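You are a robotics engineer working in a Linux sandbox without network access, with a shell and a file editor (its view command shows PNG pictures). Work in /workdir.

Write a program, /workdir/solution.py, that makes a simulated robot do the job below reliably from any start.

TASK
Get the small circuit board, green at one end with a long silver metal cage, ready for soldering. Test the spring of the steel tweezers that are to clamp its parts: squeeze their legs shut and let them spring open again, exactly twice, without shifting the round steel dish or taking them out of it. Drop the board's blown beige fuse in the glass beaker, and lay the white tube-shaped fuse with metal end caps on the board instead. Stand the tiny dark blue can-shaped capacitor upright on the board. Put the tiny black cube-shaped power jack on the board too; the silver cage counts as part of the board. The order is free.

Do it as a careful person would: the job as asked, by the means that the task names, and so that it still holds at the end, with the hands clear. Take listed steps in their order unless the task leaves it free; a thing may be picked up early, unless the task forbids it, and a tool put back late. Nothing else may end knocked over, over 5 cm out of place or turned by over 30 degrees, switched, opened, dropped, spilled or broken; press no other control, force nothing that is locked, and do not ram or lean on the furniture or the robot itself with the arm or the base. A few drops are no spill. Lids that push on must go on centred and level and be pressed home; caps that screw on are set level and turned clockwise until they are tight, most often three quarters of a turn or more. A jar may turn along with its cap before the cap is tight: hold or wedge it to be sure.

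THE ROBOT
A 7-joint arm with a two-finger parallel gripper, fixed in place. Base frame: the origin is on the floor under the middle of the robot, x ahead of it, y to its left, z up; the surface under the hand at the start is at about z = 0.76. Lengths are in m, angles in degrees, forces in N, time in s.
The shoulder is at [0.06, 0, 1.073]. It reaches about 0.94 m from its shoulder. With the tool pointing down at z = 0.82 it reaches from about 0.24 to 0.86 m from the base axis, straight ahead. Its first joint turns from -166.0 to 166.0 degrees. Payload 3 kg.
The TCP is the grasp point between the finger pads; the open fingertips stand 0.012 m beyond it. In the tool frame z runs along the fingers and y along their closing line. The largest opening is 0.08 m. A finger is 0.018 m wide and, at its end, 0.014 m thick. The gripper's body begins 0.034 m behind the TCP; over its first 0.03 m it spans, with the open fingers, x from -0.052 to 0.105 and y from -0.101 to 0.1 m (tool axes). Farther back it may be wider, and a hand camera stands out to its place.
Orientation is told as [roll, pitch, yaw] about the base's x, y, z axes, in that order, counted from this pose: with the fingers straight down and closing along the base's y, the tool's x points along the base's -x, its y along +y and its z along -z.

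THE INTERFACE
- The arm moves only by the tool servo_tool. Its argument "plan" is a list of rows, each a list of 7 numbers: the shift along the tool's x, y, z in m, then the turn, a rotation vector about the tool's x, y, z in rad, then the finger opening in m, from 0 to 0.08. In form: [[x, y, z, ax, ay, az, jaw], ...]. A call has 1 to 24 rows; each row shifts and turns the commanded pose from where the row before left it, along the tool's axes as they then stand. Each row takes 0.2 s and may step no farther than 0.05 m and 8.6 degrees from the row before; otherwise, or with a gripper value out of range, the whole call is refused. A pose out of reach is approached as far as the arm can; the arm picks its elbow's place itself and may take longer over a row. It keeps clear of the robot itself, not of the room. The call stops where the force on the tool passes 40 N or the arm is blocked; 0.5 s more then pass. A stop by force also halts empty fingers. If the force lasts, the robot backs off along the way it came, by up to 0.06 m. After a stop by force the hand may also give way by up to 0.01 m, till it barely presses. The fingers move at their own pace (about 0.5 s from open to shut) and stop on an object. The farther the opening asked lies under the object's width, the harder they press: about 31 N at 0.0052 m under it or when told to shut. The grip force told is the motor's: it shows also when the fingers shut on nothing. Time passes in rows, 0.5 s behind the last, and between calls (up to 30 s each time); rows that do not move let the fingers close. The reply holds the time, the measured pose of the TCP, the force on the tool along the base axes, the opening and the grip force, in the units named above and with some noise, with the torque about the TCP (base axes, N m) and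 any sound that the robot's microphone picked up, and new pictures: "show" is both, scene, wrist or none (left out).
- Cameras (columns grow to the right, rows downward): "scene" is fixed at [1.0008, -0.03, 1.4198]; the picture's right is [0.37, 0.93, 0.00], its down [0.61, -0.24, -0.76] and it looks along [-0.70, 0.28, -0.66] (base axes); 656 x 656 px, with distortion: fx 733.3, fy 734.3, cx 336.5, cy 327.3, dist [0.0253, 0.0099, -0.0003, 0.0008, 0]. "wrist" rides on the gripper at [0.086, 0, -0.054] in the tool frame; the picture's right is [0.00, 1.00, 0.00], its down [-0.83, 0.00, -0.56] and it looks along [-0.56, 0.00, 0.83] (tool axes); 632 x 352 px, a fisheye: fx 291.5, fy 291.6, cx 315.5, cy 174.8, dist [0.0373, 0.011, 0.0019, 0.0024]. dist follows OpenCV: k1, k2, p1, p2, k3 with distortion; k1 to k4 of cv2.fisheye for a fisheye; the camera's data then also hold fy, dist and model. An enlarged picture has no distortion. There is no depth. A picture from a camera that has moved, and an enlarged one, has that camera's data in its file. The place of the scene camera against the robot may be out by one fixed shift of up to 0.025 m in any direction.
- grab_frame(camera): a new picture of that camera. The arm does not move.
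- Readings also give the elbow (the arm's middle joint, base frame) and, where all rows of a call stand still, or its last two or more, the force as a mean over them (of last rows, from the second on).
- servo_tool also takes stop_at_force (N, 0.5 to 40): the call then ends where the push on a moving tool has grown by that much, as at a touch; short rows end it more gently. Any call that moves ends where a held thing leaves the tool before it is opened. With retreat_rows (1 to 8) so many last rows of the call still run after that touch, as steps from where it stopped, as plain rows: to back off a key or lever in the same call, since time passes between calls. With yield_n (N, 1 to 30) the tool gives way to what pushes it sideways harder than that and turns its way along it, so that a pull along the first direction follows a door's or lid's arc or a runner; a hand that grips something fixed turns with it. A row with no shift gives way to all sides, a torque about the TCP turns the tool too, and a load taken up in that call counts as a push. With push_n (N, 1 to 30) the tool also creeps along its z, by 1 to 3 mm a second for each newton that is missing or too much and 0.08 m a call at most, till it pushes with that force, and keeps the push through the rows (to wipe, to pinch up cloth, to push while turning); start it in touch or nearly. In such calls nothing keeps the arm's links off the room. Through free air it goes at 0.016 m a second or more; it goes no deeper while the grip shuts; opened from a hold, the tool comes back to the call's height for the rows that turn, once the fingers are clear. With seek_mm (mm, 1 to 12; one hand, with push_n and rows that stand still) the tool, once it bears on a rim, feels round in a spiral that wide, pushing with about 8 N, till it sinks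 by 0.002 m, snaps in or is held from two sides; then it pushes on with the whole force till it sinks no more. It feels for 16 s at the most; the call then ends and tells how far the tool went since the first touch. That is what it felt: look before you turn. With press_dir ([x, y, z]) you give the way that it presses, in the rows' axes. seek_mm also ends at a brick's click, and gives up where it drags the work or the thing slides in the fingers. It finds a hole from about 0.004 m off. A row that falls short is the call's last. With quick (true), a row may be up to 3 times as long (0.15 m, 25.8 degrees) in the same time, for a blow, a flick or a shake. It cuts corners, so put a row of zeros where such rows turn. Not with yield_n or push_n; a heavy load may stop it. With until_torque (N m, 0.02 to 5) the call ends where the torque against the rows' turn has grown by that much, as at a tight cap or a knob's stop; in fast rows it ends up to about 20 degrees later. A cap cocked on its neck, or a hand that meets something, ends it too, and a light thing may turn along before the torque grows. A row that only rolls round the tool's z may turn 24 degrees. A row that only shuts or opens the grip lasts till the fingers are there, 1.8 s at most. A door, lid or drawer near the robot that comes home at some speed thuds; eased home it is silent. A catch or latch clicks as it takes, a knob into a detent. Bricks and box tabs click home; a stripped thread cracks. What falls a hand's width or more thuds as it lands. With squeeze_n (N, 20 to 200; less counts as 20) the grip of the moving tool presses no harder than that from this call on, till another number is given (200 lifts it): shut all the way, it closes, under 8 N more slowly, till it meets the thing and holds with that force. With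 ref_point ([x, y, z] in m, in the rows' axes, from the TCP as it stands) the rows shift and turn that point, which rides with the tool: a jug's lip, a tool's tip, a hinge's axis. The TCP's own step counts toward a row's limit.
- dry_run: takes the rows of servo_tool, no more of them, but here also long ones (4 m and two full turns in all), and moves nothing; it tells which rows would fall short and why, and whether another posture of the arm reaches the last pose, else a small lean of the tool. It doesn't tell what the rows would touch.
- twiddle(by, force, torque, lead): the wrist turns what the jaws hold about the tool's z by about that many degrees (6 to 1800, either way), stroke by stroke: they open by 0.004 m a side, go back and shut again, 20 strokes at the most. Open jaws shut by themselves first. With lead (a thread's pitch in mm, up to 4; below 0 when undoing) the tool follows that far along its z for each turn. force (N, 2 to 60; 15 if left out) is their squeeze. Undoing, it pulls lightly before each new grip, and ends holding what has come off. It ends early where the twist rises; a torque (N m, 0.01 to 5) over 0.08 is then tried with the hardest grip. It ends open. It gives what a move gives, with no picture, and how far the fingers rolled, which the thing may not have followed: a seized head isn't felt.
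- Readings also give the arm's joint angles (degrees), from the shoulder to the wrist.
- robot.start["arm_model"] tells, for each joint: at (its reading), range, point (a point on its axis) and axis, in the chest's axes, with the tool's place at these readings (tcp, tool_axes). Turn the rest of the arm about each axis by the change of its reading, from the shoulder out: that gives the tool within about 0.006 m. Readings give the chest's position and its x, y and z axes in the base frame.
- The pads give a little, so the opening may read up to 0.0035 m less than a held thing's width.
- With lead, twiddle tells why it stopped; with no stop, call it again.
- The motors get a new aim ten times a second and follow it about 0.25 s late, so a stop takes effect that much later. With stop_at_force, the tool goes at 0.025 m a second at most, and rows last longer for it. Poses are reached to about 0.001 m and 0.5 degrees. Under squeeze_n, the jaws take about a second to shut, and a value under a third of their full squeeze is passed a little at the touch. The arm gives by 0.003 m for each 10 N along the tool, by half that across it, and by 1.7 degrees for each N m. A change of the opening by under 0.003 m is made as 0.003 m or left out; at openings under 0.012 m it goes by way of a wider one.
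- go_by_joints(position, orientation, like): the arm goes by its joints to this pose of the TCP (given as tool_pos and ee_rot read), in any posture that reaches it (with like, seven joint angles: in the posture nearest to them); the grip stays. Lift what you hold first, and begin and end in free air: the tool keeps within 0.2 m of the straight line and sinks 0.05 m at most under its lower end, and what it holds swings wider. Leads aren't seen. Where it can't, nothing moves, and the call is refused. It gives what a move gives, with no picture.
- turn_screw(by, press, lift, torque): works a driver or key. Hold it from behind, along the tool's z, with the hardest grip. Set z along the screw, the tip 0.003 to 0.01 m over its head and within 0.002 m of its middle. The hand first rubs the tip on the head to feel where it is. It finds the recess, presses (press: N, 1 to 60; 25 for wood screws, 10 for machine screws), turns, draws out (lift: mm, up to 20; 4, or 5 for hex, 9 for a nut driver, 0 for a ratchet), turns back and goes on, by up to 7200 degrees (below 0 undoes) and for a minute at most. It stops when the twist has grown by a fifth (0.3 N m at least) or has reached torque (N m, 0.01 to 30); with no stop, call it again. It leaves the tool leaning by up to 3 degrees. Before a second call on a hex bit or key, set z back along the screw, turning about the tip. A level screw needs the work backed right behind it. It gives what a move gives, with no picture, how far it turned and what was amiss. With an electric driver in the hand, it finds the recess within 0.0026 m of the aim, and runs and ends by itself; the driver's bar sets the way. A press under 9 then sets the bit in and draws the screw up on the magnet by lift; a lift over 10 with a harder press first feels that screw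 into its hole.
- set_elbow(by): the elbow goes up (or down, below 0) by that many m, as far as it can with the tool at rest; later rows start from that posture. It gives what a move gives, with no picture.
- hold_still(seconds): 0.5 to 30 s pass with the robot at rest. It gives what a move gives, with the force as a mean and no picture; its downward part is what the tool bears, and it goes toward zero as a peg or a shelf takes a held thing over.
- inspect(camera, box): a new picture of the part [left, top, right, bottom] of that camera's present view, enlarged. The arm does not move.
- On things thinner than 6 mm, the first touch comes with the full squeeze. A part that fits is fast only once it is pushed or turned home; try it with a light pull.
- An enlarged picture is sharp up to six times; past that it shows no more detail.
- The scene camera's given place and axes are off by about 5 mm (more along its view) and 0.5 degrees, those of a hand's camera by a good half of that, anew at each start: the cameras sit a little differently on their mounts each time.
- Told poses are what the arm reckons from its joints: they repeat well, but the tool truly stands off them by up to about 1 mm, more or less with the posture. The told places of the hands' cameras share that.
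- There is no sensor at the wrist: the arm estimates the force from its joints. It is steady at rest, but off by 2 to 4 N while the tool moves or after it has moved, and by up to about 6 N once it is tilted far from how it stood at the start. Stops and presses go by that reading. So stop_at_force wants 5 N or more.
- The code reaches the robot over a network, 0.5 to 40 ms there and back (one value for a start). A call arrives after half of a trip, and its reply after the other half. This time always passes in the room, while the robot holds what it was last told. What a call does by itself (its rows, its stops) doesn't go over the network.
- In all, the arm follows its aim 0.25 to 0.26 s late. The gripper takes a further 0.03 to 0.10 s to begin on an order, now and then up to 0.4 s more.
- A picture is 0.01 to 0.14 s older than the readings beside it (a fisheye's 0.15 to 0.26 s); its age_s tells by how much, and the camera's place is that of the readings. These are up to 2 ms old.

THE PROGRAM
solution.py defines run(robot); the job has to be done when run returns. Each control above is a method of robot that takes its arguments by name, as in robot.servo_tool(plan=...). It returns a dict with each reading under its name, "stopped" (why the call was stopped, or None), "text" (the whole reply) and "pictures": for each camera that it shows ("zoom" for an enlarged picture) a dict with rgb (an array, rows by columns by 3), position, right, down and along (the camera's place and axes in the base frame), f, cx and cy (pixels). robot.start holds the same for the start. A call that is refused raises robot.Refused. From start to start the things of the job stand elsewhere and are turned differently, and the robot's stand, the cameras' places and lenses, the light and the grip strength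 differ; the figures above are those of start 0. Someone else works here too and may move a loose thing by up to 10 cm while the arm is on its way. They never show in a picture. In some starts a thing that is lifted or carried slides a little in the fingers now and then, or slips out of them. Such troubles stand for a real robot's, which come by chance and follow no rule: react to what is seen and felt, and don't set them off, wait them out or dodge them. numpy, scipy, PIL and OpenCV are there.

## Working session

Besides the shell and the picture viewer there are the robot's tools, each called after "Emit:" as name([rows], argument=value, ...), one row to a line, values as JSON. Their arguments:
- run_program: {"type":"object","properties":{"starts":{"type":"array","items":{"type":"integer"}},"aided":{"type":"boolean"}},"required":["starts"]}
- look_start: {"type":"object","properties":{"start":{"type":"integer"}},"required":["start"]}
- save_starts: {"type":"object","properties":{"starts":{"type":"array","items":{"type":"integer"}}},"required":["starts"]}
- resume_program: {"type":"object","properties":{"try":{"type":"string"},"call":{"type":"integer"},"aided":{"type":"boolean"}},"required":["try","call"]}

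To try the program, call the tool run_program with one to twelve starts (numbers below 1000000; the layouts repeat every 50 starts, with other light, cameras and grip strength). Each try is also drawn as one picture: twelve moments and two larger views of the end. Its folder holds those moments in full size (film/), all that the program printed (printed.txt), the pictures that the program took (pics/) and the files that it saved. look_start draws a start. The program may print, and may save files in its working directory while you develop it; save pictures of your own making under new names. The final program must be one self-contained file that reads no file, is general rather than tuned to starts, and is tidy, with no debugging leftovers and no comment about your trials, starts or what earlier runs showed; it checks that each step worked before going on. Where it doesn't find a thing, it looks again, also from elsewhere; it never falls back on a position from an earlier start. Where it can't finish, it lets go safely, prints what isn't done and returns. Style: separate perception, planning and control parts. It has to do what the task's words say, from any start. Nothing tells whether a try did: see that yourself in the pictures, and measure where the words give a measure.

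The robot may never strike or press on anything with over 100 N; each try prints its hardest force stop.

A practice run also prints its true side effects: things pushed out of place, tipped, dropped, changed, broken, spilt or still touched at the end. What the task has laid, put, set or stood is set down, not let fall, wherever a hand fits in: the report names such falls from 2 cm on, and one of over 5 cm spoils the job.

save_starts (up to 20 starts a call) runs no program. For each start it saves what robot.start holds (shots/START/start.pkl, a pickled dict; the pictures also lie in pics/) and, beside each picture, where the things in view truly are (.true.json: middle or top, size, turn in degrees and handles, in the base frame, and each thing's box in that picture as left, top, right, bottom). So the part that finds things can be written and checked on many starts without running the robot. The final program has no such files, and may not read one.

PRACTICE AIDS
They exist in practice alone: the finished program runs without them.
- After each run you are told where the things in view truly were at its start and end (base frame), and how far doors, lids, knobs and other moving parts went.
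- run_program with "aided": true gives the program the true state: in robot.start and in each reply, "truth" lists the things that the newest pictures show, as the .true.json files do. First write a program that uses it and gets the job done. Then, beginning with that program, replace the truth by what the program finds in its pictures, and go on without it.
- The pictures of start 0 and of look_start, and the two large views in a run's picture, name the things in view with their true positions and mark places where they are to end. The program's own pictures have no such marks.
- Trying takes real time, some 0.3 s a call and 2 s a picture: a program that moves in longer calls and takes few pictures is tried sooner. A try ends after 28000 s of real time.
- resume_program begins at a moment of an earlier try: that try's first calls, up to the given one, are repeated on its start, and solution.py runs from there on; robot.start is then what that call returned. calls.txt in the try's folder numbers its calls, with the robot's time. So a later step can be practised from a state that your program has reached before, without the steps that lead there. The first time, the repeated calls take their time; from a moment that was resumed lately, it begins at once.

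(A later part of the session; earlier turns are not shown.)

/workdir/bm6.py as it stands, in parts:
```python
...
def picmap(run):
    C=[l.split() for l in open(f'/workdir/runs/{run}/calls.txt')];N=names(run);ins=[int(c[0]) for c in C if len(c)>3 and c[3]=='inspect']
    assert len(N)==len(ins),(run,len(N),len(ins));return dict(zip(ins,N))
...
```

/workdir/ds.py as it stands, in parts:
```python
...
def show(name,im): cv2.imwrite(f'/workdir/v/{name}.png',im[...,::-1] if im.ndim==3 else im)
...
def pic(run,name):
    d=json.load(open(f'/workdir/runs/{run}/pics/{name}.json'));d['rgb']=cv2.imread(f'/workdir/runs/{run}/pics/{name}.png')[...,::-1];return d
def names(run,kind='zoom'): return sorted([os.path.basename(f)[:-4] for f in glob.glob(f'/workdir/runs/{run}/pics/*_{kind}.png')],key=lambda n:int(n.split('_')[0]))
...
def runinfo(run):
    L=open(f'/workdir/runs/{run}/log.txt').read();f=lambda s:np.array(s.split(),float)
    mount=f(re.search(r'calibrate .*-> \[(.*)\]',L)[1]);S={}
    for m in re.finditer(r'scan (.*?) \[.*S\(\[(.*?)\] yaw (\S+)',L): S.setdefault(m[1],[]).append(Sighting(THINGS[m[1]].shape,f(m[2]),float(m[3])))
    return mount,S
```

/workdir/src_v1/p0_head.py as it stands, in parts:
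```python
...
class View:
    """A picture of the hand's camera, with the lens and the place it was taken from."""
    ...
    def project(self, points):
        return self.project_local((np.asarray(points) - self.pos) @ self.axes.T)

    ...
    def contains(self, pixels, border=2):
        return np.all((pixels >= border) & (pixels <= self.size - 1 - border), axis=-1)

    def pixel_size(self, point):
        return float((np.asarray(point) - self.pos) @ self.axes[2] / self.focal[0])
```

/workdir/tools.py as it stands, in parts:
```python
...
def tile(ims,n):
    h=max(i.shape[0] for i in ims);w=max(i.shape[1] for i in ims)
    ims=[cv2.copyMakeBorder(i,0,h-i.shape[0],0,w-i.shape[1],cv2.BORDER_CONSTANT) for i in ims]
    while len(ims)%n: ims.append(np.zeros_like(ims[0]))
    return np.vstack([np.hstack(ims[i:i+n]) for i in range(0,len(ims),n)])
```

```bash
cd /workdir; cat src/p3_control.py; cat src/dev_tail.py
```

```text
# ----------------------------------------------------------------------------------------------
# Control
# ----------------------------------------------------------------------------------------------

STILL_ROWS = 4


class Setback(Exception):
    """A step did not go as planned, and may be tried again."""


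class Arm:
    """Moves the hand. Each move starts from the measured pose, so that errors do not add up."""

    ROWS_PER_CALL = 24
    REST_JOINTS = (-20.0, 0.0, 131.0, 0.0, 69.0, 0.0)

    def __init__(self, robot):
        self.robot = robot
        self.reading = robot.start
        self.jaw = float(min(robot.start["opening"], MAX_OPENING))
        self.pose = Pose(np.zeros(3), 0.0)
        self._take_measured_pose()

    @property
    def pos(self):
        return np.array(self.reading["tool_pos"], float)

    @property
    def axes(self):
        turned = Rotation.from_euler("xyz", self.reading["ee_rot"], degrees=True).as_matrix()
        return turned @ np.diag([-1.0, 1.0, -1.0])

    @property
    def opening(self):
        return self.reading["opening"]

    def _take_measured_pose(self):
        axes = self.axes
        yaw = self.pose.yaw + wrap(azimuth(axes[:, 1]) - 90 - self.pose.yaw)
        lean = np.degrees(np.arctan2(axes[:, 2] @ heading(yaw), -axes[2, 2]))
        self.pose = Pose(self.pos, yaw, float(lean))
        self._told_axes = axes

    def _rows(self, poses):
        rows, pos, axes = [], self.pose.pos, self._told_axes
        for pose in poses:
            turn = Rotation.from_matrix(axes.T @ pose.axes).as_rotvec()
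            rows.append([*map(float, axes.T @ (pose.pos - pos)), *map(float, turn), self.jaw])
            pos, axes = pose.pos, pose.axes
        return rows

    def can_reach(self, *goals):
        poses, last = [], self.pose
        for goal in goals:
            poses += last.steps_to(goal, step=0.3, turn=60.0)
            last = goal
        try:
            return "fall short" not in self.robot.dry_run(plan=self._rows(poses))["text"]
        except self.robot.Refused:
            return False

    def move(self, *goals, step=0.04, settle=0, **options):
        """Goes through the goals in straight lines. Tells whether it got to the last."""
        poses, last = [], self.pose
        for goal in goals:
            poses += last.steps_to(goal, step)
            last = goal
        poses += [last] * settle
        arrived = True
        for first in range(0, len(poses), self.ROWS_PER_CALL):
            part = poses[first:first + self.ROWS_PER_CALL]
            self.reading = self.robot.servo_tool(plan=self._rows(part), **options)
            self.pose, self._told_axes = part[-1], part[-1].axes
            arrived = not (self.reading["stopped"] or "out of reach" in self.reading["text"]
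                           or np.linalg.norm(self.pos - self.pose.pos) > 0.012)
            if not arrived:
                break
        self._take_measured_pose()
        return arrived

    def go(self, *goals, **options):
        if not self.move(*goals, **options):
            raise Setback(self.reading["stopped"] or "the arm fell short of its goal")

    @property
    def is_twisted(self):
        """Whether the elbow has wandered far from over the line between shoulder and hand."""
        return abs(self.reading["joint angles"][2]) > 50

    def rest(self):
        """Goes from free air to the rest pose, and there into a posture with room in every joint."""
        goal = rest_pose(azimuth(self.pos))
        if not self.move(*route(self.pose, goal, SAFE_Z)):
            self.reading = self.robot.set_elbow(by=0.3)
            self._take_measured_pose()
            self.move(*route(self.pose, goal, SAFE_Z))
        if self.pos[2] > SAFE_Z:
            self.reading = self.robot.go_by_joints(position=goal.pos.tolist(), orientation=[0.0, 0.0, goal.yaw],
                                                   like=[goal.yaw, *self.REST_JOINTS])
            self.pose = goal
            self._take_measured_pose()

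    def feel_to(self, pose):
        """Goes to the pose slowly, and stops at a touch. Tells whether it got there."""
        return self.move(pose, step=0.005, settle=2, stop_at_force=8)

    def lower_onto(self, pose):
        """Goes down to the pose, or as far as a light touch. Gives the height that is left."""
        self.move(pose, step=0.002, stop_at_force=6)
        return self.pos[2] - pose.pos[2]

    def set_jaws(self, opening, **options):
        self.jaw = float(np.clip(opening, 0.0, MAX_OPENING))
        self.reading = self.robot.servo_tool(plan=[[0.0] * 6 + [self.jaw]], **options)
        if self.reading["stopped"]:
            self._take_measured_pose()
        return self.opening


class Eye:
    """Takes pictures with the hand's camera."""

    def __init__(self, robot, arm):
        self.robot = robot
        self.arm = arm
        self.mount = np.zeros(6)
        self.lens = View(robot.start["pictures"]["wrist"])
        self.axes_in_tool = self.lens.axes @ arm.axes

    def overview(self):
        """An enlarged picture of the part of the view that is free of the fingers."""
        middle, side = self.lens.centre[0], 0.7 * self.lens.size[1]
        return self.enlarge([middle - side / 2, 0, middle + side / 2, side])

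    def frame(self):
        return View(self.robot.grab_frame(camera="wrist")["pictures"]["wrist"], self.mount)

    def enlarge(self, box):
        reply = self.robot.inspect(camera="wrist", box=[int(round(side)) for side in box])
        return View(reply["pictures"]["zoom"], self.mount)

    def close_up(self, point, radius):
        """An enlarged picture of all that lies within radius of the point."""
        in_tool = (point - self.arm.pos) @ self.arm.axes - CAMERA_AT
        middle = self.lens.project_local(self.axes_in_tool @ in_tool)
        half = self.lens.focal[0] * np.arctan(radius / np.linalg.norm(in_tool))
        half = np.clip(half, 40, self.lens.size[1] / 2)
        middle = np.clip(middle, half, self.lens.size - half)
        return self.enlarge([*(middle - half), *(middle + half)])


import sys, time as _t, traceback as _tb, functools as _f
_LOG=open('log.txt','w');_J=open('joints.txt','w');_R=[None,0]
def _fmt(x):
    if isinstance(x,Sighting): return 'S(%s yaw %.1f sc %.2f)'%(np.round(x.pos,4),x.yaw,x.score)
    if isinstance(x,Thing): return x.name
    if isinstance(x,Hold): return 'H(%s %s)'%(x.part.name,np.round(x.foot,4))
    if isinstance(x,Move): return 'M(%s yaw %.0f lean %.0f open %.4f cost %.2f %s)'%(np.round(x.pose.pos,4),x.pose.yaw,x.pose.lean,x.opening,x.cost,x.grip.angle if x.grip else '')
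    if isinstance(x,Pose): return 'P(%s %.0f %.0f)'%(np.round(x.pos,4),x.yaw,x.lean)
    if isinstance(x,np.ndarray): return str(np.round(x,4)) if x.size<8 else str(x.shape)
    if isinstance(x,(float,np.floating)): return '%.4f'%x
    if isinstance(x,(list,tuple)): return '['+', '.join(map(_fmt,x[:2]))+']'
    if isinstance(x,(View,Bench)) or callable(x): return '.'
    return str(x)
def _wrap(f,method=True):
    @_f.wraps(f)
    def g(*a,**k):
        try: r=f(*a,**k)
        except Exception as e:
            print(_R[1],f.__name__,'RAISED',repr(e),'' if isinstance(e,(Setback,NotFound)) else _tb.format_exc(),file=_LOG,flush=True);raise
        print(_R[1],f.__name__,*map(_fmt,a[method:]),'->',_fmt(r),file=_LOG,flush=True);return r
    return g
for _c,_ns in ((Scout,'scan hints'),(Job,'approach pick_up is_in_place recover'),(Arm,'set_jaws lower_onto rest')):
    for _n in _ns.split(): setattr(_c,_n,_wrap(getattr(_c,_n)))
for _n in [n for n in globals() if n.startswith('plan_')]+['calibrate']: globals()[_n]=_wrap(globals()[_n],False)
import pickle as _pk
def _dump(f):
    @_f.wraps(f)
    def g(*a):
        b=a[-1];_pk.dump(dict(seen={t.name:(x.pos,x.yaw,x.score) for t,x in b.seen.items()},clutter=b.clutter.astype('f4'),args=[x.name if isinstance(x,Thing) else _fmt(x) for x in a[:-1]]),open('bench_%03d_%s.pkl'%(_R[1],f.__name__),'wb'));return f(*a)
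    return g
for _n in [n for n in globals() if n.startswith('plan_')]: globals()[_n]=_dump(globals()[_n])
_cal=calibrate
def calibrate(board,views,fv):
    print('fingers',[(round(follow(*p,.01).score,2),np.round(((follow(*p,.01).pos-p[0].pos)@turn_z(p[0].yaw))[:2]*1e3,1).tolist()) for p in fv],file=_LOG);return _cal(board,views,fv)
_fol=follow
def follow(s,v,*a):
    r=_fol(s,v,*a)
    if _tb.extract_stack(limit=2)[0].name=='glance': print('   refollow',_fmt(r),'d',np.round((r.pos-s.pos)[:2]*1e3,1),file=_LOG)
    return r
_ref=refine
def refine(s,v):
    r=_ref(s,v)
    if sys._getframe(1).f_code.co_name in ('is_still_there','glance'): print('   follow',_fmt(r),'d',np.round((r.pos-s.pos)[:2]*1e3,1),file=_LOG)
    return r
_rec=Scout.recognise
def _r(self,t,*a):
    r=_rec(self,t,*a)
    if r.score<t.sure+.05 or _tb.extract_stack(limit=2)[0].name=='inspect': print('   recognise',t.name,_fmt(r),file=_LOG)
    return r
Scout.recognise=_r
class _Spy:
    def __init__(s,r): s.r=r;s.start=r.start;s.Refused=r.Refused
    def __getattr__(s,n):
        def f(**k):
            _R[1]+=1;r=getattr(s.r,n)(**k)
            if r.get('stopped') or 'heard' in r['text'] or 'fall short' in r['text'] or 'out of reach' in r['text']: print(_R[1],n,'!!',r.get('stopped'),r.get('tool_pos'),r.get('opening'),[l[:200] for l in r['text'].split('\n') if 'heard' in l or 'short' in l][:2],file=_LOG,flush=True)
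            if 'joint angles' in r and n!='dry_run': print(_R[1],n,np.round(r['tool_pos'],2),np.round(r['joint angles']).astype(int).tolist(),file=_J,flush=True)
            return r
        return f
_run=run
def run(robot):
    t=_t.time();_run(_Spy(robot));print('real',round(_t.time()-t),'cpu',round(_t.process_time()),'calls',_R[1],file=_LOG,flush=True)
```

```bash
cd /workdir; cat src/p4_job.py
```

```text
# ----------------------------------------------------------------------------------------------
# The job: looking for things
# ----------------------------------------------------------------------------------------------

class Scout:
    """Moves the camera about to find the things, and notes them on the bench."""

    def __init__(self, arm, eye, bench, middle):
        self.arm, self.eye, self.bench, self.middle = arm, eye, bench, middle
        self.cage_warmth = 0.0
        self.overviews = []

    def stand_at(self, pose):
        """Takes the camera to the pose, or as near to it as the arm reaches."""
        arm = self.arm
        if arm.is_twisted:
            arm.rest()
        if not arm.move(*route(arm.pose, pose, min(pose.pos[2], SAFE_Z)), settle=STILL_ROWS):
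            if arm.reading["stopped"]:
                raise Setback(arm.reading["stopped"])
            arm.rest()
            arm.move(*route(arm.pose, pose, SAFE_Z))
            arm.move(settle=STILL_ROWS)

    def survey(self, second_round=False):
        self.overviews = []
        for pose in survey_poses(self.middle, second_round):
            self.stand_at(pose)
            self.overviews.append(self.eye.overview())

    def learn_camera_and_light(self):
        """Measures the camera's mount, and the colour of the cage's grey, on the board."""
        arm, eye, views, finger_views = self.arm, self.eye, [], []
        board = self.find(THE_BOARD)
        target = board.point(-0.02)
        arm.set_jaws(FINGERTIPS_OPENING)
        for turn, height, slant in ((0, 0.34, 14), (-80, 0.24, 34), (0, 0.24, 16), (90, 0.30, 26), (170, 0.24, 14)):
            self.stand_at(look_pose(target, height, slant, turn, 0.69))
            views.append(eye.close_up(target, 0.06))
            if height < 0.32:
                tips = Sighting(FINGERTIPS, arm.pos + TIP_LENGTH * arm.axes[:, 2], arm.pose.yaw)
                finger_views.append((tips, eye.close_up(tips.pos, 0.027)))
        arm.set_jaws(MAX_OPENING)
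        mount = calibrate(board, views, finger_views)
        if mount is None:
            raise Setback("the views of the board do not agree")
        eye.mount = mount
        views = [view.remounted(mount) for view in views]
        self.cage_warmth = np.median([tone(CAGE_GREY, follow(board, view), view)[1] for view in views])

    def is_like(self, thing, sighting, view):
        """Whether a fit of the thing's shape can be this thing, by its place and colour."""
        if thing.grips and any(self.bench.covers(other, sighting.pos) for other in self.bench.seen
                               if other.grips and other.shape is not thing.shape):
            return False
        if thing.shape is not FUSE:
            return True
        brightness, warmth = tone(FUSE_BODY, sighting, view)
        if self.bench.covers(THE_BOARD, sighting.pos) and brightness < tone(FUSE_FLANKS, sighting, view)[0] + 0.12:
            return False
        return thing.warmth[0] < warmth - self.cage_warmth < thing.warmth[1]

    def recognise(self, thing, views, near, within):
        """The best sighting of the thing around a point that all the views bear out."""
        if thing is THE_TWEEZERS:
            levels = {DISH_FLOOR_Z}
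        elif thing.grips:
            levels = {self.bench.support_z(near + within * heading(angle) * share)
                      for angle, share in product(range(0, 360, 30), (0, 0.5, 1))}
        else:
            levels = {BENCH_Z}
        fits = [fit for view, level in product(views[:2], levels)
                for fit in locate(thing.shape, view, near, within, level)
                if (len(levels) == 1 or self.bench.support_z(fit.pos) == level) and self.is_like(thing, fit, view)]
        fits = distinct(sorted(fits, key=lambda fit: -fit.score), 0.003)[:4]
        return max((confirm(fit, views) for fit in fits), key=lambda fit: fit.score,
                   default=Sighting(thing.shape, near))

    def scan(self, thing, near, turn=0):
        """Looks closely at a place from four sides. Notes the thing and its neighbours if it is there."""
        close_ups, frames = [], []
        for pose in scan_poses(near, turn):
            self.stand_at(pose)
            close_ups.append(self.eye.close_up(near, 0.1))
            if len(close_ups) == 2 and self.recognise(thing, close_ups, near, 0.025).score < thing.sure - 0.12:
                return None
            frames.append(self.eye.frame())
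        sighting = self.recognise(thing, close_ups, near, 0.025)
        if sighting.score < thing.sure or gap_xy(frames[0].pos, frames[-1].pos) < 0.01:
            return None
        for close_up, frame in zip(close_ups, frames):
            fit = follow(sighting, close_up)
            if gap_xy(fit.pos, sighting.pos) < 0.002:
                close_up.pos, frame.pos = (view.pos + sighting.pos - fit.pos for view in (close_up, frame))
        self.bench.note(thing, sighting, obstacles_around(sighting.pos, close_ups, frames))
        return sighting

    def hints(self, thing, views):
        """The places where the views may show the thing, the likeliest first."""
        fits = [fit for view in (view.remounted(self.eye.mount) for view in views)
                for fit in locate_anywhere(thing.shape, view)
                if 0.28 < np.hypot(*fit.pos[:2]) < 0.97 and abs(azimuth(fit.pos) - self.middle) < 70
                and self.is_like(thing, fit, view)]
        fits.sort(key=lambda fit: -fit.score * fit.calm)
        return [fit.pos for fit in distinct(fits, 0.02) if fit.score * fit.calm > 0.25]

    def look_around(self, point):
        views = []
        for height, slant in ((0.41, 14), (0.33, 26)):
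            self.stand_at(look_pose(point, height, slant))
            views.append(self.eye.close_up(point, 0.16))
        return views

    def find(self, thing):
        """Looks where the thing should be, then around there, then all over the bench, then from elsewhere."""
        self.bench.doubt(thing)
        for place, turn in self.places_to_look(thing, self.bench.supposed.get(thing)):
            sighting = self.scan(thing, place, turn)
            if sighting:
                return sighting
        raise NotFound(f"the {thing.name} is nowhere to be seen")

    def places_to_look(self, thing, near):
        if near is None:
            hints = self.hints(thing, self.overviews)
            yield from ((place, 0) for place in hints[:3])
            near = hints[0] if hints else None
        else:
            yield near, 0
        if near is not None:
            yield from ((place, 0) for place in self.hints(thing, self.look_around(near))[:3])
        for second_round in (False, True):
            self.survey(second_round)
            for place in self.hints(thing, self.overviews)[:4]:
                yield place, 70 if second_round else 0

    def view_of(self, thing):
        sighting = self.bench.seen[thing]
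        middle = sighting.point(-0.02 * (thing is THE_BOARD))
        return self.eye.close_up(middle, min(sighting.shape.radius + 0.025, 0.06))

    def glance(self, thing):
        """The thing as the camera sees it from where the hand is, or None if it has gone."""
        before, view = self.bench.seen[thing], self.view_of(thing)
        now = refine(before, view)
        if now.score < thing.sure + 0.1:
            now = follow(before, view)
        if thing is THE_TWEEZERS:
            # Their long edges do not tell the place along them.
            now = replace(now, pos=now.point((before.pos - now.pos) @ heading(now.yaw)))
        if now.score < 0.8 * thing.sure or abs(now.yaw - before.yaw) > 12 or gap_xy(now.pos, before.pos) > 0.003:
            return None
        return now

    def is_still_there(self, thing):
        """Whether the thing keeps its place, by as much of it as the fingers leave in sight."""
        return refine(self.bench.seen[thing], self.view_of(thing)).score > 0.45 * thing.sure

    def inspect(self, part, near):
        """The part as two views from close above show it around a point, or None."""
        views = []
        for turn, slant in ((0, 8), (70, 10)) if self.bench.covers(THE_BEAKER, near) else ((0, 20), (70, 20)):
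            self.stand_at(look_pose(near, 0.27, slant, turn))
            views.append(self.eye.close_up(near, 0.05))
        sighting = self.recognise(part, views, near, 0.015)
        return sighting if sighting.score > 0.9 * part.sure else None


def distinct(sightings, gap):
    kept = []
    for sighting in sightings:
        if all(gap_xy(sighting.pos, other.pos) > gap for other in kept):
            kept.append(sighting)
    return kept


class NotFound(Exception):
    """A thing was looked for everywhere, in vain."""


# ----------------------------------------------------------------------------------------------
# The job: its steps
# ----------------------------------------------------------------------------------------------

class Job:
    ATTEMPTS = 5
    PARTS = (OLD_FUSE, NEW_FUSE, THE_JACK, THE_CAPACITOR)

    def __init__(self, robot):
        self.robot = robot
        self.arm = Arm(robot)
        self.bench = Bench()
        scene = View(robot.start["pictures"]["scene"])
        self.scout = Scout(self.arm, Eye(robot, self.arm), self.bench, azimuth(scene.on_plane(scene.centre, BENCH_Z)))
        self.hold = None
        self.squeezes = 0
        self.tweezers_sprang_back = False
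        self.undone = list(self.PARTS)

    def run(self):
        """Does the job. Gives what is left undone."""
        if not self.attempt(self.get_bearings):
            return ["nothing is done, for the board was not found"]
        self.attempt(self.test_tweezers)
        for _ in range(3):
            moved = [part for part in self.undone if self.attempt(self.move_part, part)]
            self.attempt(self.check_parts)
            if not moved or not self.undone:
                break
        self.attempt(self.withdraw)
        faults = [f"the {part.name} is not in place at the {home_of(part).name}" for part in self.undone]
        if self.squeezes != 2:
            faults.append(f"the tweezers were squeezed {self.squeezes} times, not twice")
        elif not self.tweezers_sprang_back:
            faults.append("the tweezers were not seen to lie open in their place")
        return faults

    def attempt(self, step, *arguments):
        for _ in range(self.ATTEMPTS):
            try:
                step(*arguments)
                return True
            except Exception as trouble:
                print(f"Trouble in {step.__name__}: {trouble}")
                self.recover()
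                if isinstance(trouble, NotFound):
                    break
        return False

    def recover(self):
        """Gets the hand free and empty. What it holds goes back to where it was picked up."""
        arm, hold = self.arm, self.hold
        if hold and self.still_holds():
            self.back_out()
            if arm.move(*route(arm.pose, hold.grasp.backed_off(0.1), SAFE_Z)):
                arm.feel_to(hold.grasp.backed_off(0.0))
                arm.lower_onto(hold.grasp.pose.shifted(up(-0.003)))
            arm.set_jaws(hold.grasp.opening)
        self.hold = None
        self.back_out()

    def back_out(self):
        pose = self.arm.pose
        if pose.pos[2] < SAFE_Z:
            clear = pose.shifted(up(0.003) - 0.05 * pose.axes[:, 2])
            self.arm.move(pose.shifted(up(0.003)), clear, clear.raised_to(max(clear.pos[2], SAFE_Z)), step=0.02)

    def withdraw(self):
        self.scout.stand_at(rest_pose(azimuth(self.arm.pos)))

    def get_bearings(self):
        self.arm.set_jaws(MAX_OPENING)
        self.scout.survey()
        self.scout.learn_camera_and_light()

    def find(self, thing):
        if thing is THE_BOARD:
            self.find_board()
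        elif thing is THE_TWEEZERS:
            dish = self.scout.find(THE_DISH)
            if not any(self.scout.scan(THE_TWEEZERS, dish.pos, turn) for turn in (0, 70, -70)):
                raise Setback("the tweezers are not to be seen in the dish")
        else:
            self.scout.find(thing)

    def find_board(self):
        """Finds the board. The parts on it are taken to have gone where it has."""
        seen = self.bench.seen
        before = seen.get(THE_BOARD)
        riders = [part for part in self.PARTS if part in seen and self.bench.covers(THE_BOARD, seen[part].pos)]
        after = self.scout.find(THE_BOARD)
        for part in riders:
            seen[part] = carried_along(seen[part], before, after)

    def approach(self, thing, plan):
        """Brings the hand close over a thing, with more looks at it on the way. Gives the move to make there."""
        arm, scout, bench = self.arm, self.scout, self.bench
        doubted = None
        for _ in range(4):
            if arm.is_twisted:
                arm.rest()
            move = next((move for move in plan() if arm.can_reach(*self.way_to(move), move.pose)), None)
            if move is None:
                raise Setback(f"the hand has no free way to the {thing.name}")
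            if not self.hold:
                arm.set_jaws(move.opening)
            arm.go(*self.way_to(move), settle=STILL_ROWS)
            trusted = doubted is not None and gap_xy(doubted.pos, bench.seen[thing].pos) < 0.002
            for distance in (0.045, 0.0):
                self.check_hold()
                now = scout.glance(thing) or (bench.seen[thing] if trusted else None)
                if now is None:
                    break
                move = replace(move, pose=carried_along(move.pose, bench.seen[thing], now))
                bench.seen[thing] = now
                if not arm.feel_to(move.backed_off(distance)):
                    bench.bumps.append(move.pose)
                    raise Setback(f"the hand met something on its way to the {thing.name}")
            else:
                if not self.hold or trusted or scout.is_still_there(thing):
                    return move
            print(f"Lost sight of the {thing.name}; looking again.")
            doubted = bench.seen[thing]
            self.back_out()
            self.find(thing)
        raise Setback(f"the {thing.name} does not stay in sight")

    def way_to(self, move):
        if self.hold:
            return carrying_route(self.arm.pose, move.backed_off(0.1), self.bench.obstacles())
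        return route(self.arm.pose, move.backed_off(0.1), SAFE_Z)

    def settle_at(self, pose, play=0.002):
        """Lowers the hand the last bit, and makes sure that it rests on nothing."""
        if self.arm.lower_onto(pose) > play:
            self.bench.bumps.append(pose)
            raise Setback("the hand came down on something")
        if self.arm.reading["stopped"]:
            self.arm.go(self.arm.pose.shifted(up(0.0008)))

    def test_tweezers(self):
        arm = self.arm
        if self.squeezes == 2:
            return
        self.find(THE_TWEEZERS)
        move = self.approach(THE_TWEEZERS, lambda: plan_squeezes(self.bench))
        self.settle_at(move.pose)
        while self.squeezes < 2:
            between = arm.set_jaws(0.0)
            shut = between < 0.003 and ("click" in arm.reading["text"] or between > 0.0008)
            self.squeezes += shut
            self.robot.hold_still(seconds=0.5)
            arm.set_jaws(move.opening)
            self.robot.hold_still(seconds=1.0)
            if not shut:
                raise Setback("the jaws did not shut the tweezers")
        arm.go(move.backed_off(0.0), move.backed_off(0.1), step=0.02, settle=STILL_ROWS)
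        self.tweezers_sprang_back = self.scout.glance(THE_TWEEZERS) is not None

    def still_holds(self):
        return self.arm.opening > 0.002

    def check_hold(self):
        if self.hold and not self.still_holds():
            raise Setback(f"the {self.hold.part.name} has slipped out")

    def move_part(self, part):
        bench, home = self.bench, home_of(part)
        if part is OLD_FUSE and part not in bench.seen:
            self.find(THE_BOARD)
            bench.supposed.setdefault(part, bench.seen[THE_BOARD].point(-0.02))
        if home not in bench.seen:
            self.find(home)
        self.find(part)
        if bench.covers(home, bench.seen[part].pos):
            return
        self.pick_up(part)
        if part is OLD_FUSE:
            self.drop_in_beaker()
        else:
            self.set_on_board()
        if not self.is_in_place(part):
            raise Setback(f"the {part.name} is not to be seen where it was let go")

    def pick_up(self, part):
        arm = self.arm
        move = self.approach(part, lambda: plan_grasps(part, self.bench))
        self.settle_at(move.pose, move.grip.play)
        if not -0.004 < arm.set_jaws(0.0) - move.grip.width < 0.003:
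            self.bench.bumps.append(move.pose)
            arm.set_jaws(move.opening)
            raise Setback(f"the jaws did not close on the {part.name}")
        self.hold = Hold.taken(part, self.bench.seen[part], replace(move, pose=arm.pose))
        self.bench.doubt(part)
        arm.go(move.backed_off(0.0), move.backed_off(0.05), step=0.015)
        self.check_hold()

    def let_go(self, move):
        self.check_hold()
        self.arm.set_jaws(move.opening)
        self.bench.supposed[self.hold.part], self.hold = self.hold.foot_at(move.pose), None
        self.arm.go(move.backed_off(0.0), move.backed_off(0.02), step=0.008)
        self.arm.go(move.backed_off(0.1))

    def drop_in_beaker(self):
        move = self.approach(THE_BEAKER, lambda: plan_drops(self.hold, self.bench))
        self.settle_at(move.pose)
        self.let_go(move)

    def set_on_board(self):
        hold = self.hold
        move = self.approach(THE_BOARD, lambda: plan_placings(hold, self.bench))
        self.arm.lower_onto(move.pose.shifted(up(-0.003)))
        if self.arm.reading["stopped"]:
            self.arm.go(self.arm.pose.shifted(up(0.0003)))
        self.let_go(move)

    def check_parts(self):
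        """Looks which of the parts have not ended where they belong."""
        for home in (THE_BEAKER, THE_BOARD):
            self.find(home)
        self.undone = [part for part in self.PARTS if not self.is_in_place(part)]

    def is_in_place(self, part):
        bench, home = self.bench, home_of(part)
        bench.doubt(part)
        near = bench.supposed.get(part) if home is THE_BOARD else bench.seen[home].pos
        sighting = None if near is None else self.scout.inspect(part, near)
        if sighting:
            bench.seen[part] = sighting
        return sighting is not None and bench.covers(home, sighting.pos)


def run(robot):
    faults = Job(robot).run()
    print("Not done: " + "; ".join(faults) + "." if faults else "The board is ready for soldering.")
```

```bash
cd /workdir; ls runs | tail -20; ls runs/016_start62 | head -40; cat runs/016_start62/printed.txt; cat lg.sh; cat ds.py; cat edit.py; cat build.sh
```

```text
013_start2
014_start55
014_start56
014_start57
014_start58
014_start59
014_start61
014_start62
014_start64
014_start66
014_start67
014_start68
014_start69
015_start62
015_start64
015_start66
015_start67
016_start108
016_start116
016_start62
bench_072_plan_squeezes.pkl
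bench_126_plan_grasps.pkl
bench_137_plan_drops.pkl
bench_166_plan_grasps.pkl
bench_194_plan_grasps.pkl
bench_205_plan_placings.pkl
bench_233_plan_grasps.pkl
bench_243_plan_placings.pkl
bench_261_plan_grasps.pkl
bench_271_plan_placings.pkl
bench_289_plan_grasps.pkl
bench_299_plan_placings.pkl
bench_519_plan_grasps.pkl
bench_536_plan_grasps.pkl
bench_546_plan_placings.pkl
calls.txt
film
film.png
joints.txt
log.txt
pics
printed.txt
solution.py
Lost sight of the white fuse; looking again.
Trouble in move_part: the hand has no free way to the board
Trouble in move_part: the hand has no free way to the board
Trouble in move_part: the hand has no free way to the board
Trouble in move_part: it found no way there; nothing moved
Trouble in move_part: it found no way there; nothing moved
Lost sight of the capacitor; looking again.
Trouble in move_part: it found no way there; nothing moved
Trouble in move_part: it found no way there; nothing moved
Trouble in move_part: it found no way there; nothing moved
Trouble in move_part: it found no way there; nothing moved
Trouble in move_part: it found no way there; nothing moved
Not done: the power jack is not in place at the board.
grep -v "^   follow\|^   refollow\|set_jaws 0.0[1-9]" runs/$1/log.txt | sed -E 's/stopped in (row [0-9]+): the force on the tool (changed|passed)[^[]*/\1 \2 /; s/, M\(.*//; s/ \[\., \.\]//' | awk -v a=$2 -v b=$3 '{if($1+0>0)n=$1+0; if(n>=a&&n<=b)print}' | cut -c1-${4:-170}
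import pickle,cv2,numpy as np
exec(open('/workdir/src/p0_head.py').read())
exec(open('/workdir/src/p1_perception.py').read())
exec(open('/workdir/src/p2_planning.py').read())
from tools import tile
def data(s,run='007'):
    D=pickle.load(open(f'/workdir/runs/{run}_start{s}/data.pkl','rb'))
    for d in D:
        d['pic']['rgb']=cv2.imdecode(d['pic']['rgb'],1)
    return D
def show(name,im): cv2.imwrite(f'/workdir/v/{name}.png',im[...,::-1] if im.ndim==3 else im)
def ortho_dev(v,c,yaw,hx,hy,res):
    xs=np.arange(-hx,hx+1e-9,res);ys=np.arange(hy,-hy-1e-9,-res)
    P=c+xs[None,:,None]*heading(yaw)+ys[:,None,None]*heading(yaw+90)
    uv=v.project(P).astype(np.float32)
    return cv2.remap(v.rgb,uv[...,0],uv[...,1],cv2.INTER_CUBIC)
def mounts(): return pickle.load(open('/workdir/mounts.pkl','rb'))
def draw(v,x,r=None,size=300):
    P,_=x.outline(v);uv=v.project(P);c=v.project(x.pos);r=r or int(max(30,1.7*x.shape.radius/v.pixel_size(x.pos)))
    k=size/(2*r);A=np.array([[k,0,size/2-k*c[0]],[0,k,size/2-k*c[1]]]);im=cv2.warpAffine(v.rgb,A,(size,size),flags=cv2.INTER_CUBIC)
    for p in uv: cv2.circle(im,tuple(np.round((A@[*p,1])*16).astype(int)),16,(255,0,0),-1,cv2.LINE_AA,4)
    cv2.putText(im,'%.2f'%x.score,(3,16),0,.55,(255,255,0),2)
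    return im
import json,glob,os
def pic(run,name):
    d=json.load(open(f'/workdir/runs/{run}/pics/{name}.json'));d['rgb']=cv2.imread(f'/workdir/runs/{run}/pics/{name}.png')[...,::-1];return d
def names(run,kind='zoom'): return sorted([os.path.basename(f)[:-4] for f in glob.glob(f'/workdir/runs/{run}/pics/*_{kind}.png')],key=lambda n:int(n.split('_')[0]))
def best_fit(shape, view, near, within=0.02, foot_z=BENCH_Z):
    return next(iter(locate(shape, view, near, within, foot_z)), Sighting(shape, np.asarray(near)))
THINGS={t.name:t for t in (THE_BOARD,THE_DISH,THE_TWEEZERS,THE_BEAKER,OLD_FUSE,NEW_FUSE,THE_JACK,THE_CAPACITOR)}
def bench_of(f):
    d=pickle.load(open(f,'rb'));b=Bench();b.clutter=d['clutter'].astype(float)
    for n,(p,y,s) in d['seen'].items(): b.seen[THINGS[n]]=Sighting(THINGS[n].shape,p,y,s)
    return b,d['args']
def plot(b,c,half=.3,size=700,moves=()):
    im=np.full((size,size,3),255,np.uint8);k=size/2/half
    f=lambda p:(int(size/2-(p[1]-c[1])*k),int(size/2-(p[0]-c[0])*k))
    for p in b.clutter[np.argsort(b.clutter[:,2])]:
        col=cv2.applyColorMap(np.uint8([[np.clip(np.sqrt(max(p[2]-.76,0)/.2),0,1)*255]]),cv2.COLORMAP_JET)[0,0][::-1]
        cv2.circle(im,f(p),2,tuple(map(int,col)),-1)
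    for t in b.seen:
        for p in b.rim(t): cv2.circle(im,f(p),1,(0,0,0),-1)
    for m in moves:
        for lo,hi,_ in HAND[:4]+finger_boxes(m.opening):
            P=np.array(list(product(*zip(lo,hi))))@m.pose.axes.T+m.pose.pos
            cv2.polylines(im,[cv2.convexHull(np.array([f(p) for p in P]))],True,(255,0,255),1)
    return im
import re
def runinfo(run):
    L=open(f'/workdir/runs/{run}/log.txt').read();f=lambda s:np.array(s.split(),float)
    mount=f(re.search(r'calibrate .*-> \[(.*)\]',L)[1]);S={}
    for m in re.finditer(r'scan (.*?) \[.*S\(\[(.*?)\] yaw (\S+)',L): S.setdefault(m[1],[]).append(Sighting(THINGS[m[1]].shape,f(m[2]),float(m[3])))
    return mount,S
def sub(f,a,b):
    f='/workdir/src/'+{0:'p0_head',1:'p1_perception',2:'p2_planning',3:'p3_control',4:'p4_job',5:'dev_tail'}[f]+'.py'
    s=open(f).read();assert s.count(a)==1,(f,a,s.count(a));open(f,'w').write(s.replace(a,b))
def between(f,a,b,new):
    f='/workdir/src/'+{0:'p0_head',1:'p1_perception',2:'p2_planning',3:'p3_control',4:'p4_job',5:'dev_tail'}[f]+'.py'
    s=open(f).read();assert s.count(a)==1,(f,a,s.count(a));i=s.index(a);j=s.index(b,i) if b else len(s);open(f,'w').write(s[:i]+new+s[j:])
#!/bin/bash
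cd /workdir; cat src/p0_head.py src/p1_perception.py src/p2_planning.py src/p3_control.py src/p4_job.py > solution.py
[ "$1" = dev ] && cat src/dev_tail.py $2 >> solution.py
python -m py_compile solution.py && wc -l solution.py
```

```bash
cd /workdir; bash lg.sh 016_start62 270 340 200; sed -n 295,310p runs/016_start62/calls.txt | cut -c1-250
```

```text
270 set_jaws 0.0000 -> 0.0101
271 pick_up power jack -> None
271 plan_placings H(power jack [ 0.      0.     -0.0153]) . -> []
271 approach RAISED Setback('the hand has no free way to the board') 
275 servo_tool !! row 7 changed [0.528, 0.2436, 0.7753] 0.0101 []
275 lower_onto P([0.5274 0.2437 0.7723] -9 0) -> 0.0030
277 recover -> None
289 scan power jack [0.5271 0.244  0.771 ] 0 -> S([0.5259 0.2455 0.771 ] yaw 81.6 sc 0.96)
289 plan_grasps power jack . -> [M([0.5259 0.2455 0.775 ] yaw -8 lean 0 open 0.0252 cost 0.17 0)
296 approach power jack . -> M([0.5283 0.2442 0.775 ] yaw -9 lean 0 open 0.0252 cost 0.17 0)
297 lower_onto P([0.5283 0.2442 0.775 ] -9 0) -> 0.0000
298 set_jaws 0.0000 -> 0.0101
299 pick_up power jack -> None
299 plan_placings H(power jack [ 0.     0.    -0.015]) . -> []
299 approach RAISED Setback('the hand has no free way to the board') 
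301 servo_tool !! stopped in row 5: the held thing left the tool; the commanded pose is now the measured one [0.5285, 0.244, 0.8855] 0.0 ['heard: thud']
303 recover -> None
   recognise power jack S([0.5048 0.2434 0.771 ] yaw 58.8 sc 0.19)
308 scan power jack [0.5283 0.2442 0.771 ] 0 -> None
312 hints power jack -> [[0.4879 0.3176 0.771 ], [0.6486 0.4294 0.771 ]]
   recognise power jack S([0.4862 0.3182 0.771 ] yaw 47.1 sc 0.59)
   recognise power jack S([0.4868 0.3183 0.771 ] yaw 47.4 sc 0.59)
324 scan power jack [0.4879 0.3176 0.771 ] 0 -> None
   recognise power jack S([0.6785 0.4578 0.771 ] yaw 44.8 sc 0.34)
329 scan power jack [0.6486 0.4294 0.771 ] 0 -> None
   recognise power jack S([0.7914 0.2176 0.771 ] yaw 0.0 sc 0.00)
334 scan power jack [0.7914 0.2176 0.771 ] 0 -> None
295 525.0 s inspect
296 527.9 s servo_tool
297 529.4 s servo_tool
298 530.3 s servo_tool
299 531.8 s servo_tool
300 534.9 s servo_tool
301 536.7 s servo_tool
302 537.6 s servo_tool
303 539.3 s servo_tool
304 542.4 s servo_tool
305 542.4 s inspect
306 542.4 s grab_frame
307 544.5 s servo_tool
308 544.5 s inspect
309 547.6 s servo_tool
310 547.6 s inspect
```

```bash
cd /workdir; cat runs/016_start108/printed.txt; bash lg.sh 016_start108 100 420 190 | grep -v "recognise.*sc 0.[0-3]"; cat t16.py; cat bm.py
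```

```text
Trouble in move_part: the white fuse is nowhere to be seen
Trouble in move_part: the hand met something on its way to the board
Lost sight of the white fuse; looking again.
The board is ready for soldering.
105 scan board [0.5442 0.3284 0.766 ] 0 -> S([0.544  0.3317 0.766 ] yaw 314.9 sc 0.99)
105 hints beaker -> [[0.3762 0.3627 0.815 ], [0.6419 0.4796 0.815 ]]
117 scan beaker [0.3762 0.3627 0.815 ] 0 -> S([0.3757 0.3632 0.815 ] yaw 0.0 sc 0.90)
129 scan beige fuse [0.5299 0.3458 0.766 ] 0 -> S([0.5306 0.3454 0.7692] yaw 135.3 sc 0.80)
129 plan_grasps beige fuse . -> [M([0.5306 0.3454 0.779 ] yaw -45 lean 0 open 0.0204 cost 0.39 90)
136 approach beige fuse . -> M([0.5303 0.3456 0.779 ] yaw -45 lean 0 open 0.0204 cost 0.39 90)
137 lower_onto P([0.5303 0.3456 0.779 ] -45 0) -> -0.0004
138 set_jaws 0.0000 -> 0.0049
139 pick_up beige fuse -> None
139 plan_drops H(beige fuse [ 0.      0.     -0.0126]) . -> [M([0.3757 0.3632 0.832 ] yaw 45 lean 0 open 0.0163 cost 0.00 )
146 approach beaker . -> M([0.3759 0.363  0.832 ] yaw 45 lean 0 open 0.0163 cost 0.00 )
147 lower_onto P([0.3759 0.363  0.832 ] 45 0) -> -0.0003
   recognise beige fuse S([0.3691 0.3699 0.7722] yaw 43.3 sc 0.89)
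154 is_in_place beige fuse -> True
154 hints white fuse -> [[0.643  0.4194 0.7632], [0.553  0.3257 0.7632]]
   recognise white fuse S([0.6474 0.415  0.7632] yaw 48.1 sc 0.42)
159 scan white fuse [0.643  0.4194 0.7632] 0 -> None
   recognise white fuse S([0.5507 0.3244 0.7692] yaw 53.4 sc 0.58)
   recognise white fuse S([0.5508 0.3244 0.7692] yaw 53.4 sc 0.57)
171 scan white fuse [0.553  0.3257 0.7632] 0 -> None
   recognise white fuse S([0.8072 0.2359 0.7632] yaw 145.4 sc 0.46)
176 scan white fuse [0.8121 0.2395 0.7632] 0 -> None
180 hints white fuse -> [[0.6422 0.4176 0.7632], [0.5528 0.3255 0.7632]]
185 scan white fuse [0.6422 0.4176 0.7632] 0 -> None
   recognise white fuse S([0.5508 0.3242 0.7692] yaw 53.3 sc 0.56)
   recognise white fuse S([0.5509 0.3243 0.7692] yaw 53.4 sc 0.56)
197 scan white fuse [0.5528 0.3255 0.7632] 0 -> None
   recognise white fuse S([0.793  0.4618 0.7632] yaw 138.8 sc 0.44)
202 scan white fuse [0.7957 0.4451 0.7632] 0 -> None
221 hints white fuse -> [[0.5526 0.3256 0.7632], [0.6426 0.4193 0.7632]]
   recognise white fuse S([0.5505 0.3242 0.7692] yaw 53.3 sc 0.54)
   recognise white fuse S([0.5508 0.3242 0.7692] yaw 53.3 sc 0.55)
234 scan white fuse [0.5526 0.3256 0.7632] 0 -> None
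   recognise white fuse S([0.6472 0.4149 0.7632] yaw 48.3 sc 0.44)
239 scan white fuse [0.6426 0.4193 0.7632] 0 -> None
   recognise white fuse S([0.8074 0.2357 0.7632] yaw 145.4 sc 0.45)
244 scan white fuse [0.8117 0.2395 0.7632] 0 -> None
   recognise white fuse S([0.4967 0.3646 0.7692] yaw 52.6 sc 0.48)
249 scan white fuse [0.4976 0.3664 0.7632] 0 -> None
266 rest -> None
296 hints white fuse -> [[0.823  0.1594 0.7632], [0.4967 0.3671 0.7632]]
302 scan white fuse [0.823  0.1594 0.7632] 70 -> None
   recognise white fuse S([0.4974 0.3645 0.7692] yaw 48.8 sc 0.48)
308 scan white fuse [0.4967 0.3671 0.7632] 70 -> None
313 scan white fuse [0.8058 0.2362 0.7632] 70 -> None
   recognise white fuse S([0.5521 0.3236 0.7692] yaw 53.2 sc 0.50)
   recognise white fuse S([0.5521 0.3237 0.7692] yaw 53.3 sc 0.49)
325 scan white fuse [0.5523 0.3263 0.7632] 70 -> None
325 recover -> None
325 hints power jack -> [[0.6272 0.2158 0.771 ], [0.5816 0.3203 0.771 ]]
337 scan power jack [0.6272 0.2158 0.771 ] 0 -> S([0.6275 0.216  0.771 ] yaw 91.7 sc 0.99)
337 plan_grasps power jack . -> [M([0.6275 0.216  0.775 ] yaw 2 lean 0 open 0.0252 cost 0.09 0)
344 approach power jack . -> M([0.6277 0.216  0.775 ] yaw 2 lean 0 open 0.0252 cost 0.09 0)
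345 lower_onto P([0.6277 0.216  0.775 ] 2 0) -> 0.0003
346 set_jaws 0.0000 -> 0.0103
347 pick_up power jack -> None
347 plan_placings H(power jack [ 0.      0.     -0.0153]) . -> [M([0.5087 0.3628 0.7813] yaw 30 lean -0 open 0.0210 cost 0.03 )
354 approach board . -> M([0.5084 0.3623 0.7813] yaw 30 lean -0 open 0.0210 cost 0.03 )
355 servo_tool !! row 7 changed [0.5083, 0.3629, 0.7827] 0.0099 []
355 lower_onto P([0.5084 0.3623 0.7783] 30 -0) -> 0.0044
   recognise power jack S([0.5081 0.3621 0.777 ] yaw 119.7 sc 0.96)
363 is_in_place power jack -> True
363 hints capacitor -> [[0.7103 0.2998 0.776 ], [0.7087 0.6405 0.776 ]]
375 scan capacitor [0.7103 0.2998 0.776 ] 0 -> S([0.7105 0.3001 0.776 ] yaw 0.0 sc 0.96)
375 plan_grasps capacitor . -> [M([0.7105 0.3001 0.778 ] yaw 25 lean 0 open 0.0240 cost 0.01 0)
382 approach capacitor . -> M([0.7106 0.3003 0.778 ] yaw 25 lean 0 open 0.0240 cost 0.01 0)
383 lower_onto P([0.7106 0.3003 0.778 ] 25 0) -> -0.0002
384 set_jaws 0.0000 -> 0.0087
385 pick_up capacitor -> None
385 plan_placings H(capacitor [-0.      0.     -0.0178]) . -> [M([0.543  0.3276 0.7838] yaw 30 lean 0 open 0.0200 cost 0.01 )
389 servo_tool !! stopped in row 3: the held thing left the tool; the commanded pose is now the measured one [0.5435, 0.3274, 0.8809] 0.0 ['heard: thud']
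389 approach RAISED Setback('the hand met something on its way to the board') 
390 recover -> None
395 scan capacitor [0.7106 0.3003 0.776 ] 0 -> None
399 hints capacitor -> [[0.601 0.386 0.776], [0.8305 0.491  0.776 ]]
411 scan capacitor [0.601 0.386 0.776] 0 -> S([0.6011 0.3853 0.776 ] yaw 0.0 sc 0.96)
411 plan_grasps capacitor . -> [M([0.6011 0.3853 0.778 ] yaw 35 lean 0 open 0.0240 cost 0.01 0)
418 approach capacitor . -> M([0.6012 0.3855 0.778 ] yaw 35 lean 0 open 0.0240 cost 0.01 0)
419 lower_onto P([0.6012 0.3855 0.778 ] 35 0) -> 0.0002
420 set_jaws 0.0000 -> 0.0087
from bm import *
from scipy.sparse.csgraph import connected_components
def comps(P,r=.012):
    t=cKDTree(P);n,l=connected_components(t.sparse_distance_matrix(t,r),directed=False);return l,np.bincount(l)[l]
rows=[]
for run in runs('011','014','015','016'):
    F=sorted(glob.glob(f'runs/{run}/bench_*.pkl'))
    if not F: continue
    b,a=bench_of(F[-1] if run!='016_start62' else F[6]);P=b.clutter;l,n=comps(P)
    big=P[(n>=40)&(P[:,2]>.79)];T=cKDTree(big[:,:2])
    for k in np.unique(l[(P[:,2]>.79)&(n<40)]):
        Q=P[l==k];d=T.query(Q[:,:2])[0].min()
        near=min(gap_xy(Q,s.pos).min() for s in b.seen.values())
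        if d>.03: rows.append((len(Q),run,Q.mean(0).round(3).tolist(),round(d,2),round(near,2)))
import collections
print(sorted(collections.Counter(r[0] for r in rows).items()))
for r in sorted(rows,reverse=True):
    if r[4]<.14: print(*r)
from ds import *
import sys
from multiprocessing import Pool
TN={'white fuse':'white ceramic fuse','power jack':'spare power jack','capacitor':'blue capacitor','beaker':'small glass beaker','beige fuse':'beige ceramic fuse'}
def truth(layout):
    T={}
    for f in glob.glob(f'/workdir/shots/{layout}/pics/*.true.json'):
        for t in json.load(open(f))['things']: T[t['name']]=t
    return T
def runs(*pre): return sorted(os.path.basename(os.path.dirname(f)) for p in pre for f in glob.glob(f'/workdir/runs/{p}_start*/log.txt') if 'calibrate' in open(f).read())
def layout(run): return int(run.split('start')[1])%50
```

```bash
cd /workdir; cat t13.py; cat bm6.py; python - <<'E'
from ds import *
from bm6 import picmap
run='016_start62'
mount,S=runinfo(run)
ims=[]
def crop(run,n,p,r=.022):
    v=View(pic(run,n),mount);c=v.project(p);h=r/v.pixel_size(p);k=300/(2*h)
    return cv2.warpAffine(v.rgb,np.array([[k,0,150-k*c[0]],[0,k,150-k*c[1]]]),(300,300),flags=cv2.INTER_CUBIC)
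M=picmap(run)
print([(k,M[k]) for k in M if 285<k<330])
E
```

```text
from ds import *
import sys
run=sys.argv[1];c=np.array(eval(sys.argv[2]));shape=eval(sys.argv[3]);mount,S=runinfo(run);ims=[]
for n in names(run):
    v=View(pic(run,n),mount)
    if v.contains(v.project(c),30) and v.pos[2]>1 and (c-v.pos)@v.axes[2]>0 and len(ims)<8:
        L=locate(shape,v,c,.035);L=[x for x in L if gap_xy(x.pos,c)<.005] or [Sighting(shape,c)];x=L[0]
        print(n,v.pos.round(2),round(v.pixel_size(c)*1e3,2),round(x.score,2),round(x.calm,2));ims.append(draw(v,replace(x,shape=Shape(0,0,[circle(24,count=4)])),r=int(.04/v.pixel_size(c)),size=280))
show('a',tile(ims,4))
# collect true close-up sightings: for each logged sighting, the pictures of the calls just before it
from bm import *
cv2.setNumThreads(1)
def picmap(run):
    C=[l.split() for l in open(f'/workdir/runs/{run}/calls.txt')];N=names(run);ins=[int(c[0]) for c in C if len(c)>3 and c[3]=='inspect']
    assert len(N)==len(ins),(run,len(N),len(ins));return dict(zip(ins,N))
def closeups(run):
    L=open(f'/workdir/runs/{run}/log.txt').read().split('\n');pm=picmap(run);K=np.array(sorted(pm));f=lambda s:np.array(s.split(),float);out=[];buf=[]
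    for i,l in enumerate(L):
        m=re.match(r'(\d+) scan (.*?) \[.*S\(\[(.*?)\] yaw (\S+) sc ([\d.]+)',l)
        if m: out+=[(run,'scan',m[2],pm[k],f(m[3]),float(m[4])) for k in K[K<=int(m[1])][-4:]]
        m=re.match(r'(\d+) is_in_place (.*?) -> True',l)
        if m:
            r=re.search(r'S\(\[(.*?)\] yaw (\S+)',L[i-1]);out+=[(run,'check',m[2],pm[k],f(r[1]),float(r[2])) for k in K[K<=int(m[1])][-2:]]
        m=re.match(r'\s+follow S\(\[(.*?)\] yaw (\S+)',l)
        if m: buf.append((f(m[1]),float(m[2])))
        m=re.match(r'(\d+) approach (.*?) \. ->',l)
        if m:
            n=3 if m[2] in('board','beaker') else 2
            out+=[(run,'glance%d'%j,m[2],pm[k],*b) for j,(k,b) in enumerate(zip(K[K<=int(m[1])][-n:],buf[-n:]))];buf=[]
    return out
def load_close(*things):
    for run in runs('011','014'):
        mount=runinfo(run)[0]
        for r,kind,name,n,p,y in closeups(run):
            if name in things and not(name=='board' and int(n.split('_')[0])<45): yield run,kind,name,Sighting(THINGS[name].shape,p,y),View(pic(run,n),mount)
if __name__=='__main__':
    from bm5 import *
    import collections;np.set_printoptions(precision=2,suppress=True,linewidth=170);F=collections.defaultdict(list)
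    for run,kind,name,x,v in load_close('capacitor','white fuse','beige fuse'):
        x=refine(x,v);F[name,kind[:5]].append([x.score,*(capf if name=='capacitor' else fusef)(x,v)])
    for k,A in F.items():
        A=np.array(A);print(k,len(A))
        for i in range(5 if k[0]=='capacitor' else 3): print('   ',i,np.sort(A[:,i])[[0,1,2,3,4,5,len(A)//2,-1]])
[(288, '322_zoom'), (293, '327_zoom'), (295, '329_zoom'), (305, '340_zoom'), (308, '343_zoom'), (310, '345_zoom'), (312, '347_zoom'), (314, '349_zoom'), (317, '352_zoom'), (320, '355_zoom'), (323, '358_zoom'), (326, '361_zoom'), (329, '365_zoom')]
```

```bash
cd /workdir; rm -rf src_v2; cp -r src src_v2; python - <<'E'
from ds import *
run='016_start62'
mount,S=runinfo(run)
def crop(run,n,p,r=.02):
    p=np.array(p);v=View(pic(run,n),mount);c=v.project(p);h=r/v.pixel_size(p);k=300/(2*h)
    return cv2.warpAffine(v.rgb,np.array([[k,0,150-k*c[0]],[0,k,150-k*c[1]]]),(300,300),flags=cv2.INTER_CUBIC)
ims=[crop(run,n,[.527,.2445,.768]) for n in ('322_zoom','327_zoom')]+[crop(run,n,[.505,.241,.768]) for n in ('340_zoom','343_zoom')]+[crop(run,n,[.4868,.3183,.768]) for n in ('349_zoom','352_zoom')]
run='014_start67';mount,S=runinfo(run);p=np.array([.318,.419,.771]);L=[]
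for n in names(run):
    v=View(pic(run,n),mount)
    if int(n.split('_')[0])>280 and v.contains(v.project(p),30) and v.pixel_size(p)<.0006 and v.pixel_size(p)>0: L.append(n)
print(L);ims+=[crop(run,n,p) for n in L[:6]]
show('a',tile(ims,4))
E
```

```text
['282_zoom', '284_zoom', '286_zoom']
```

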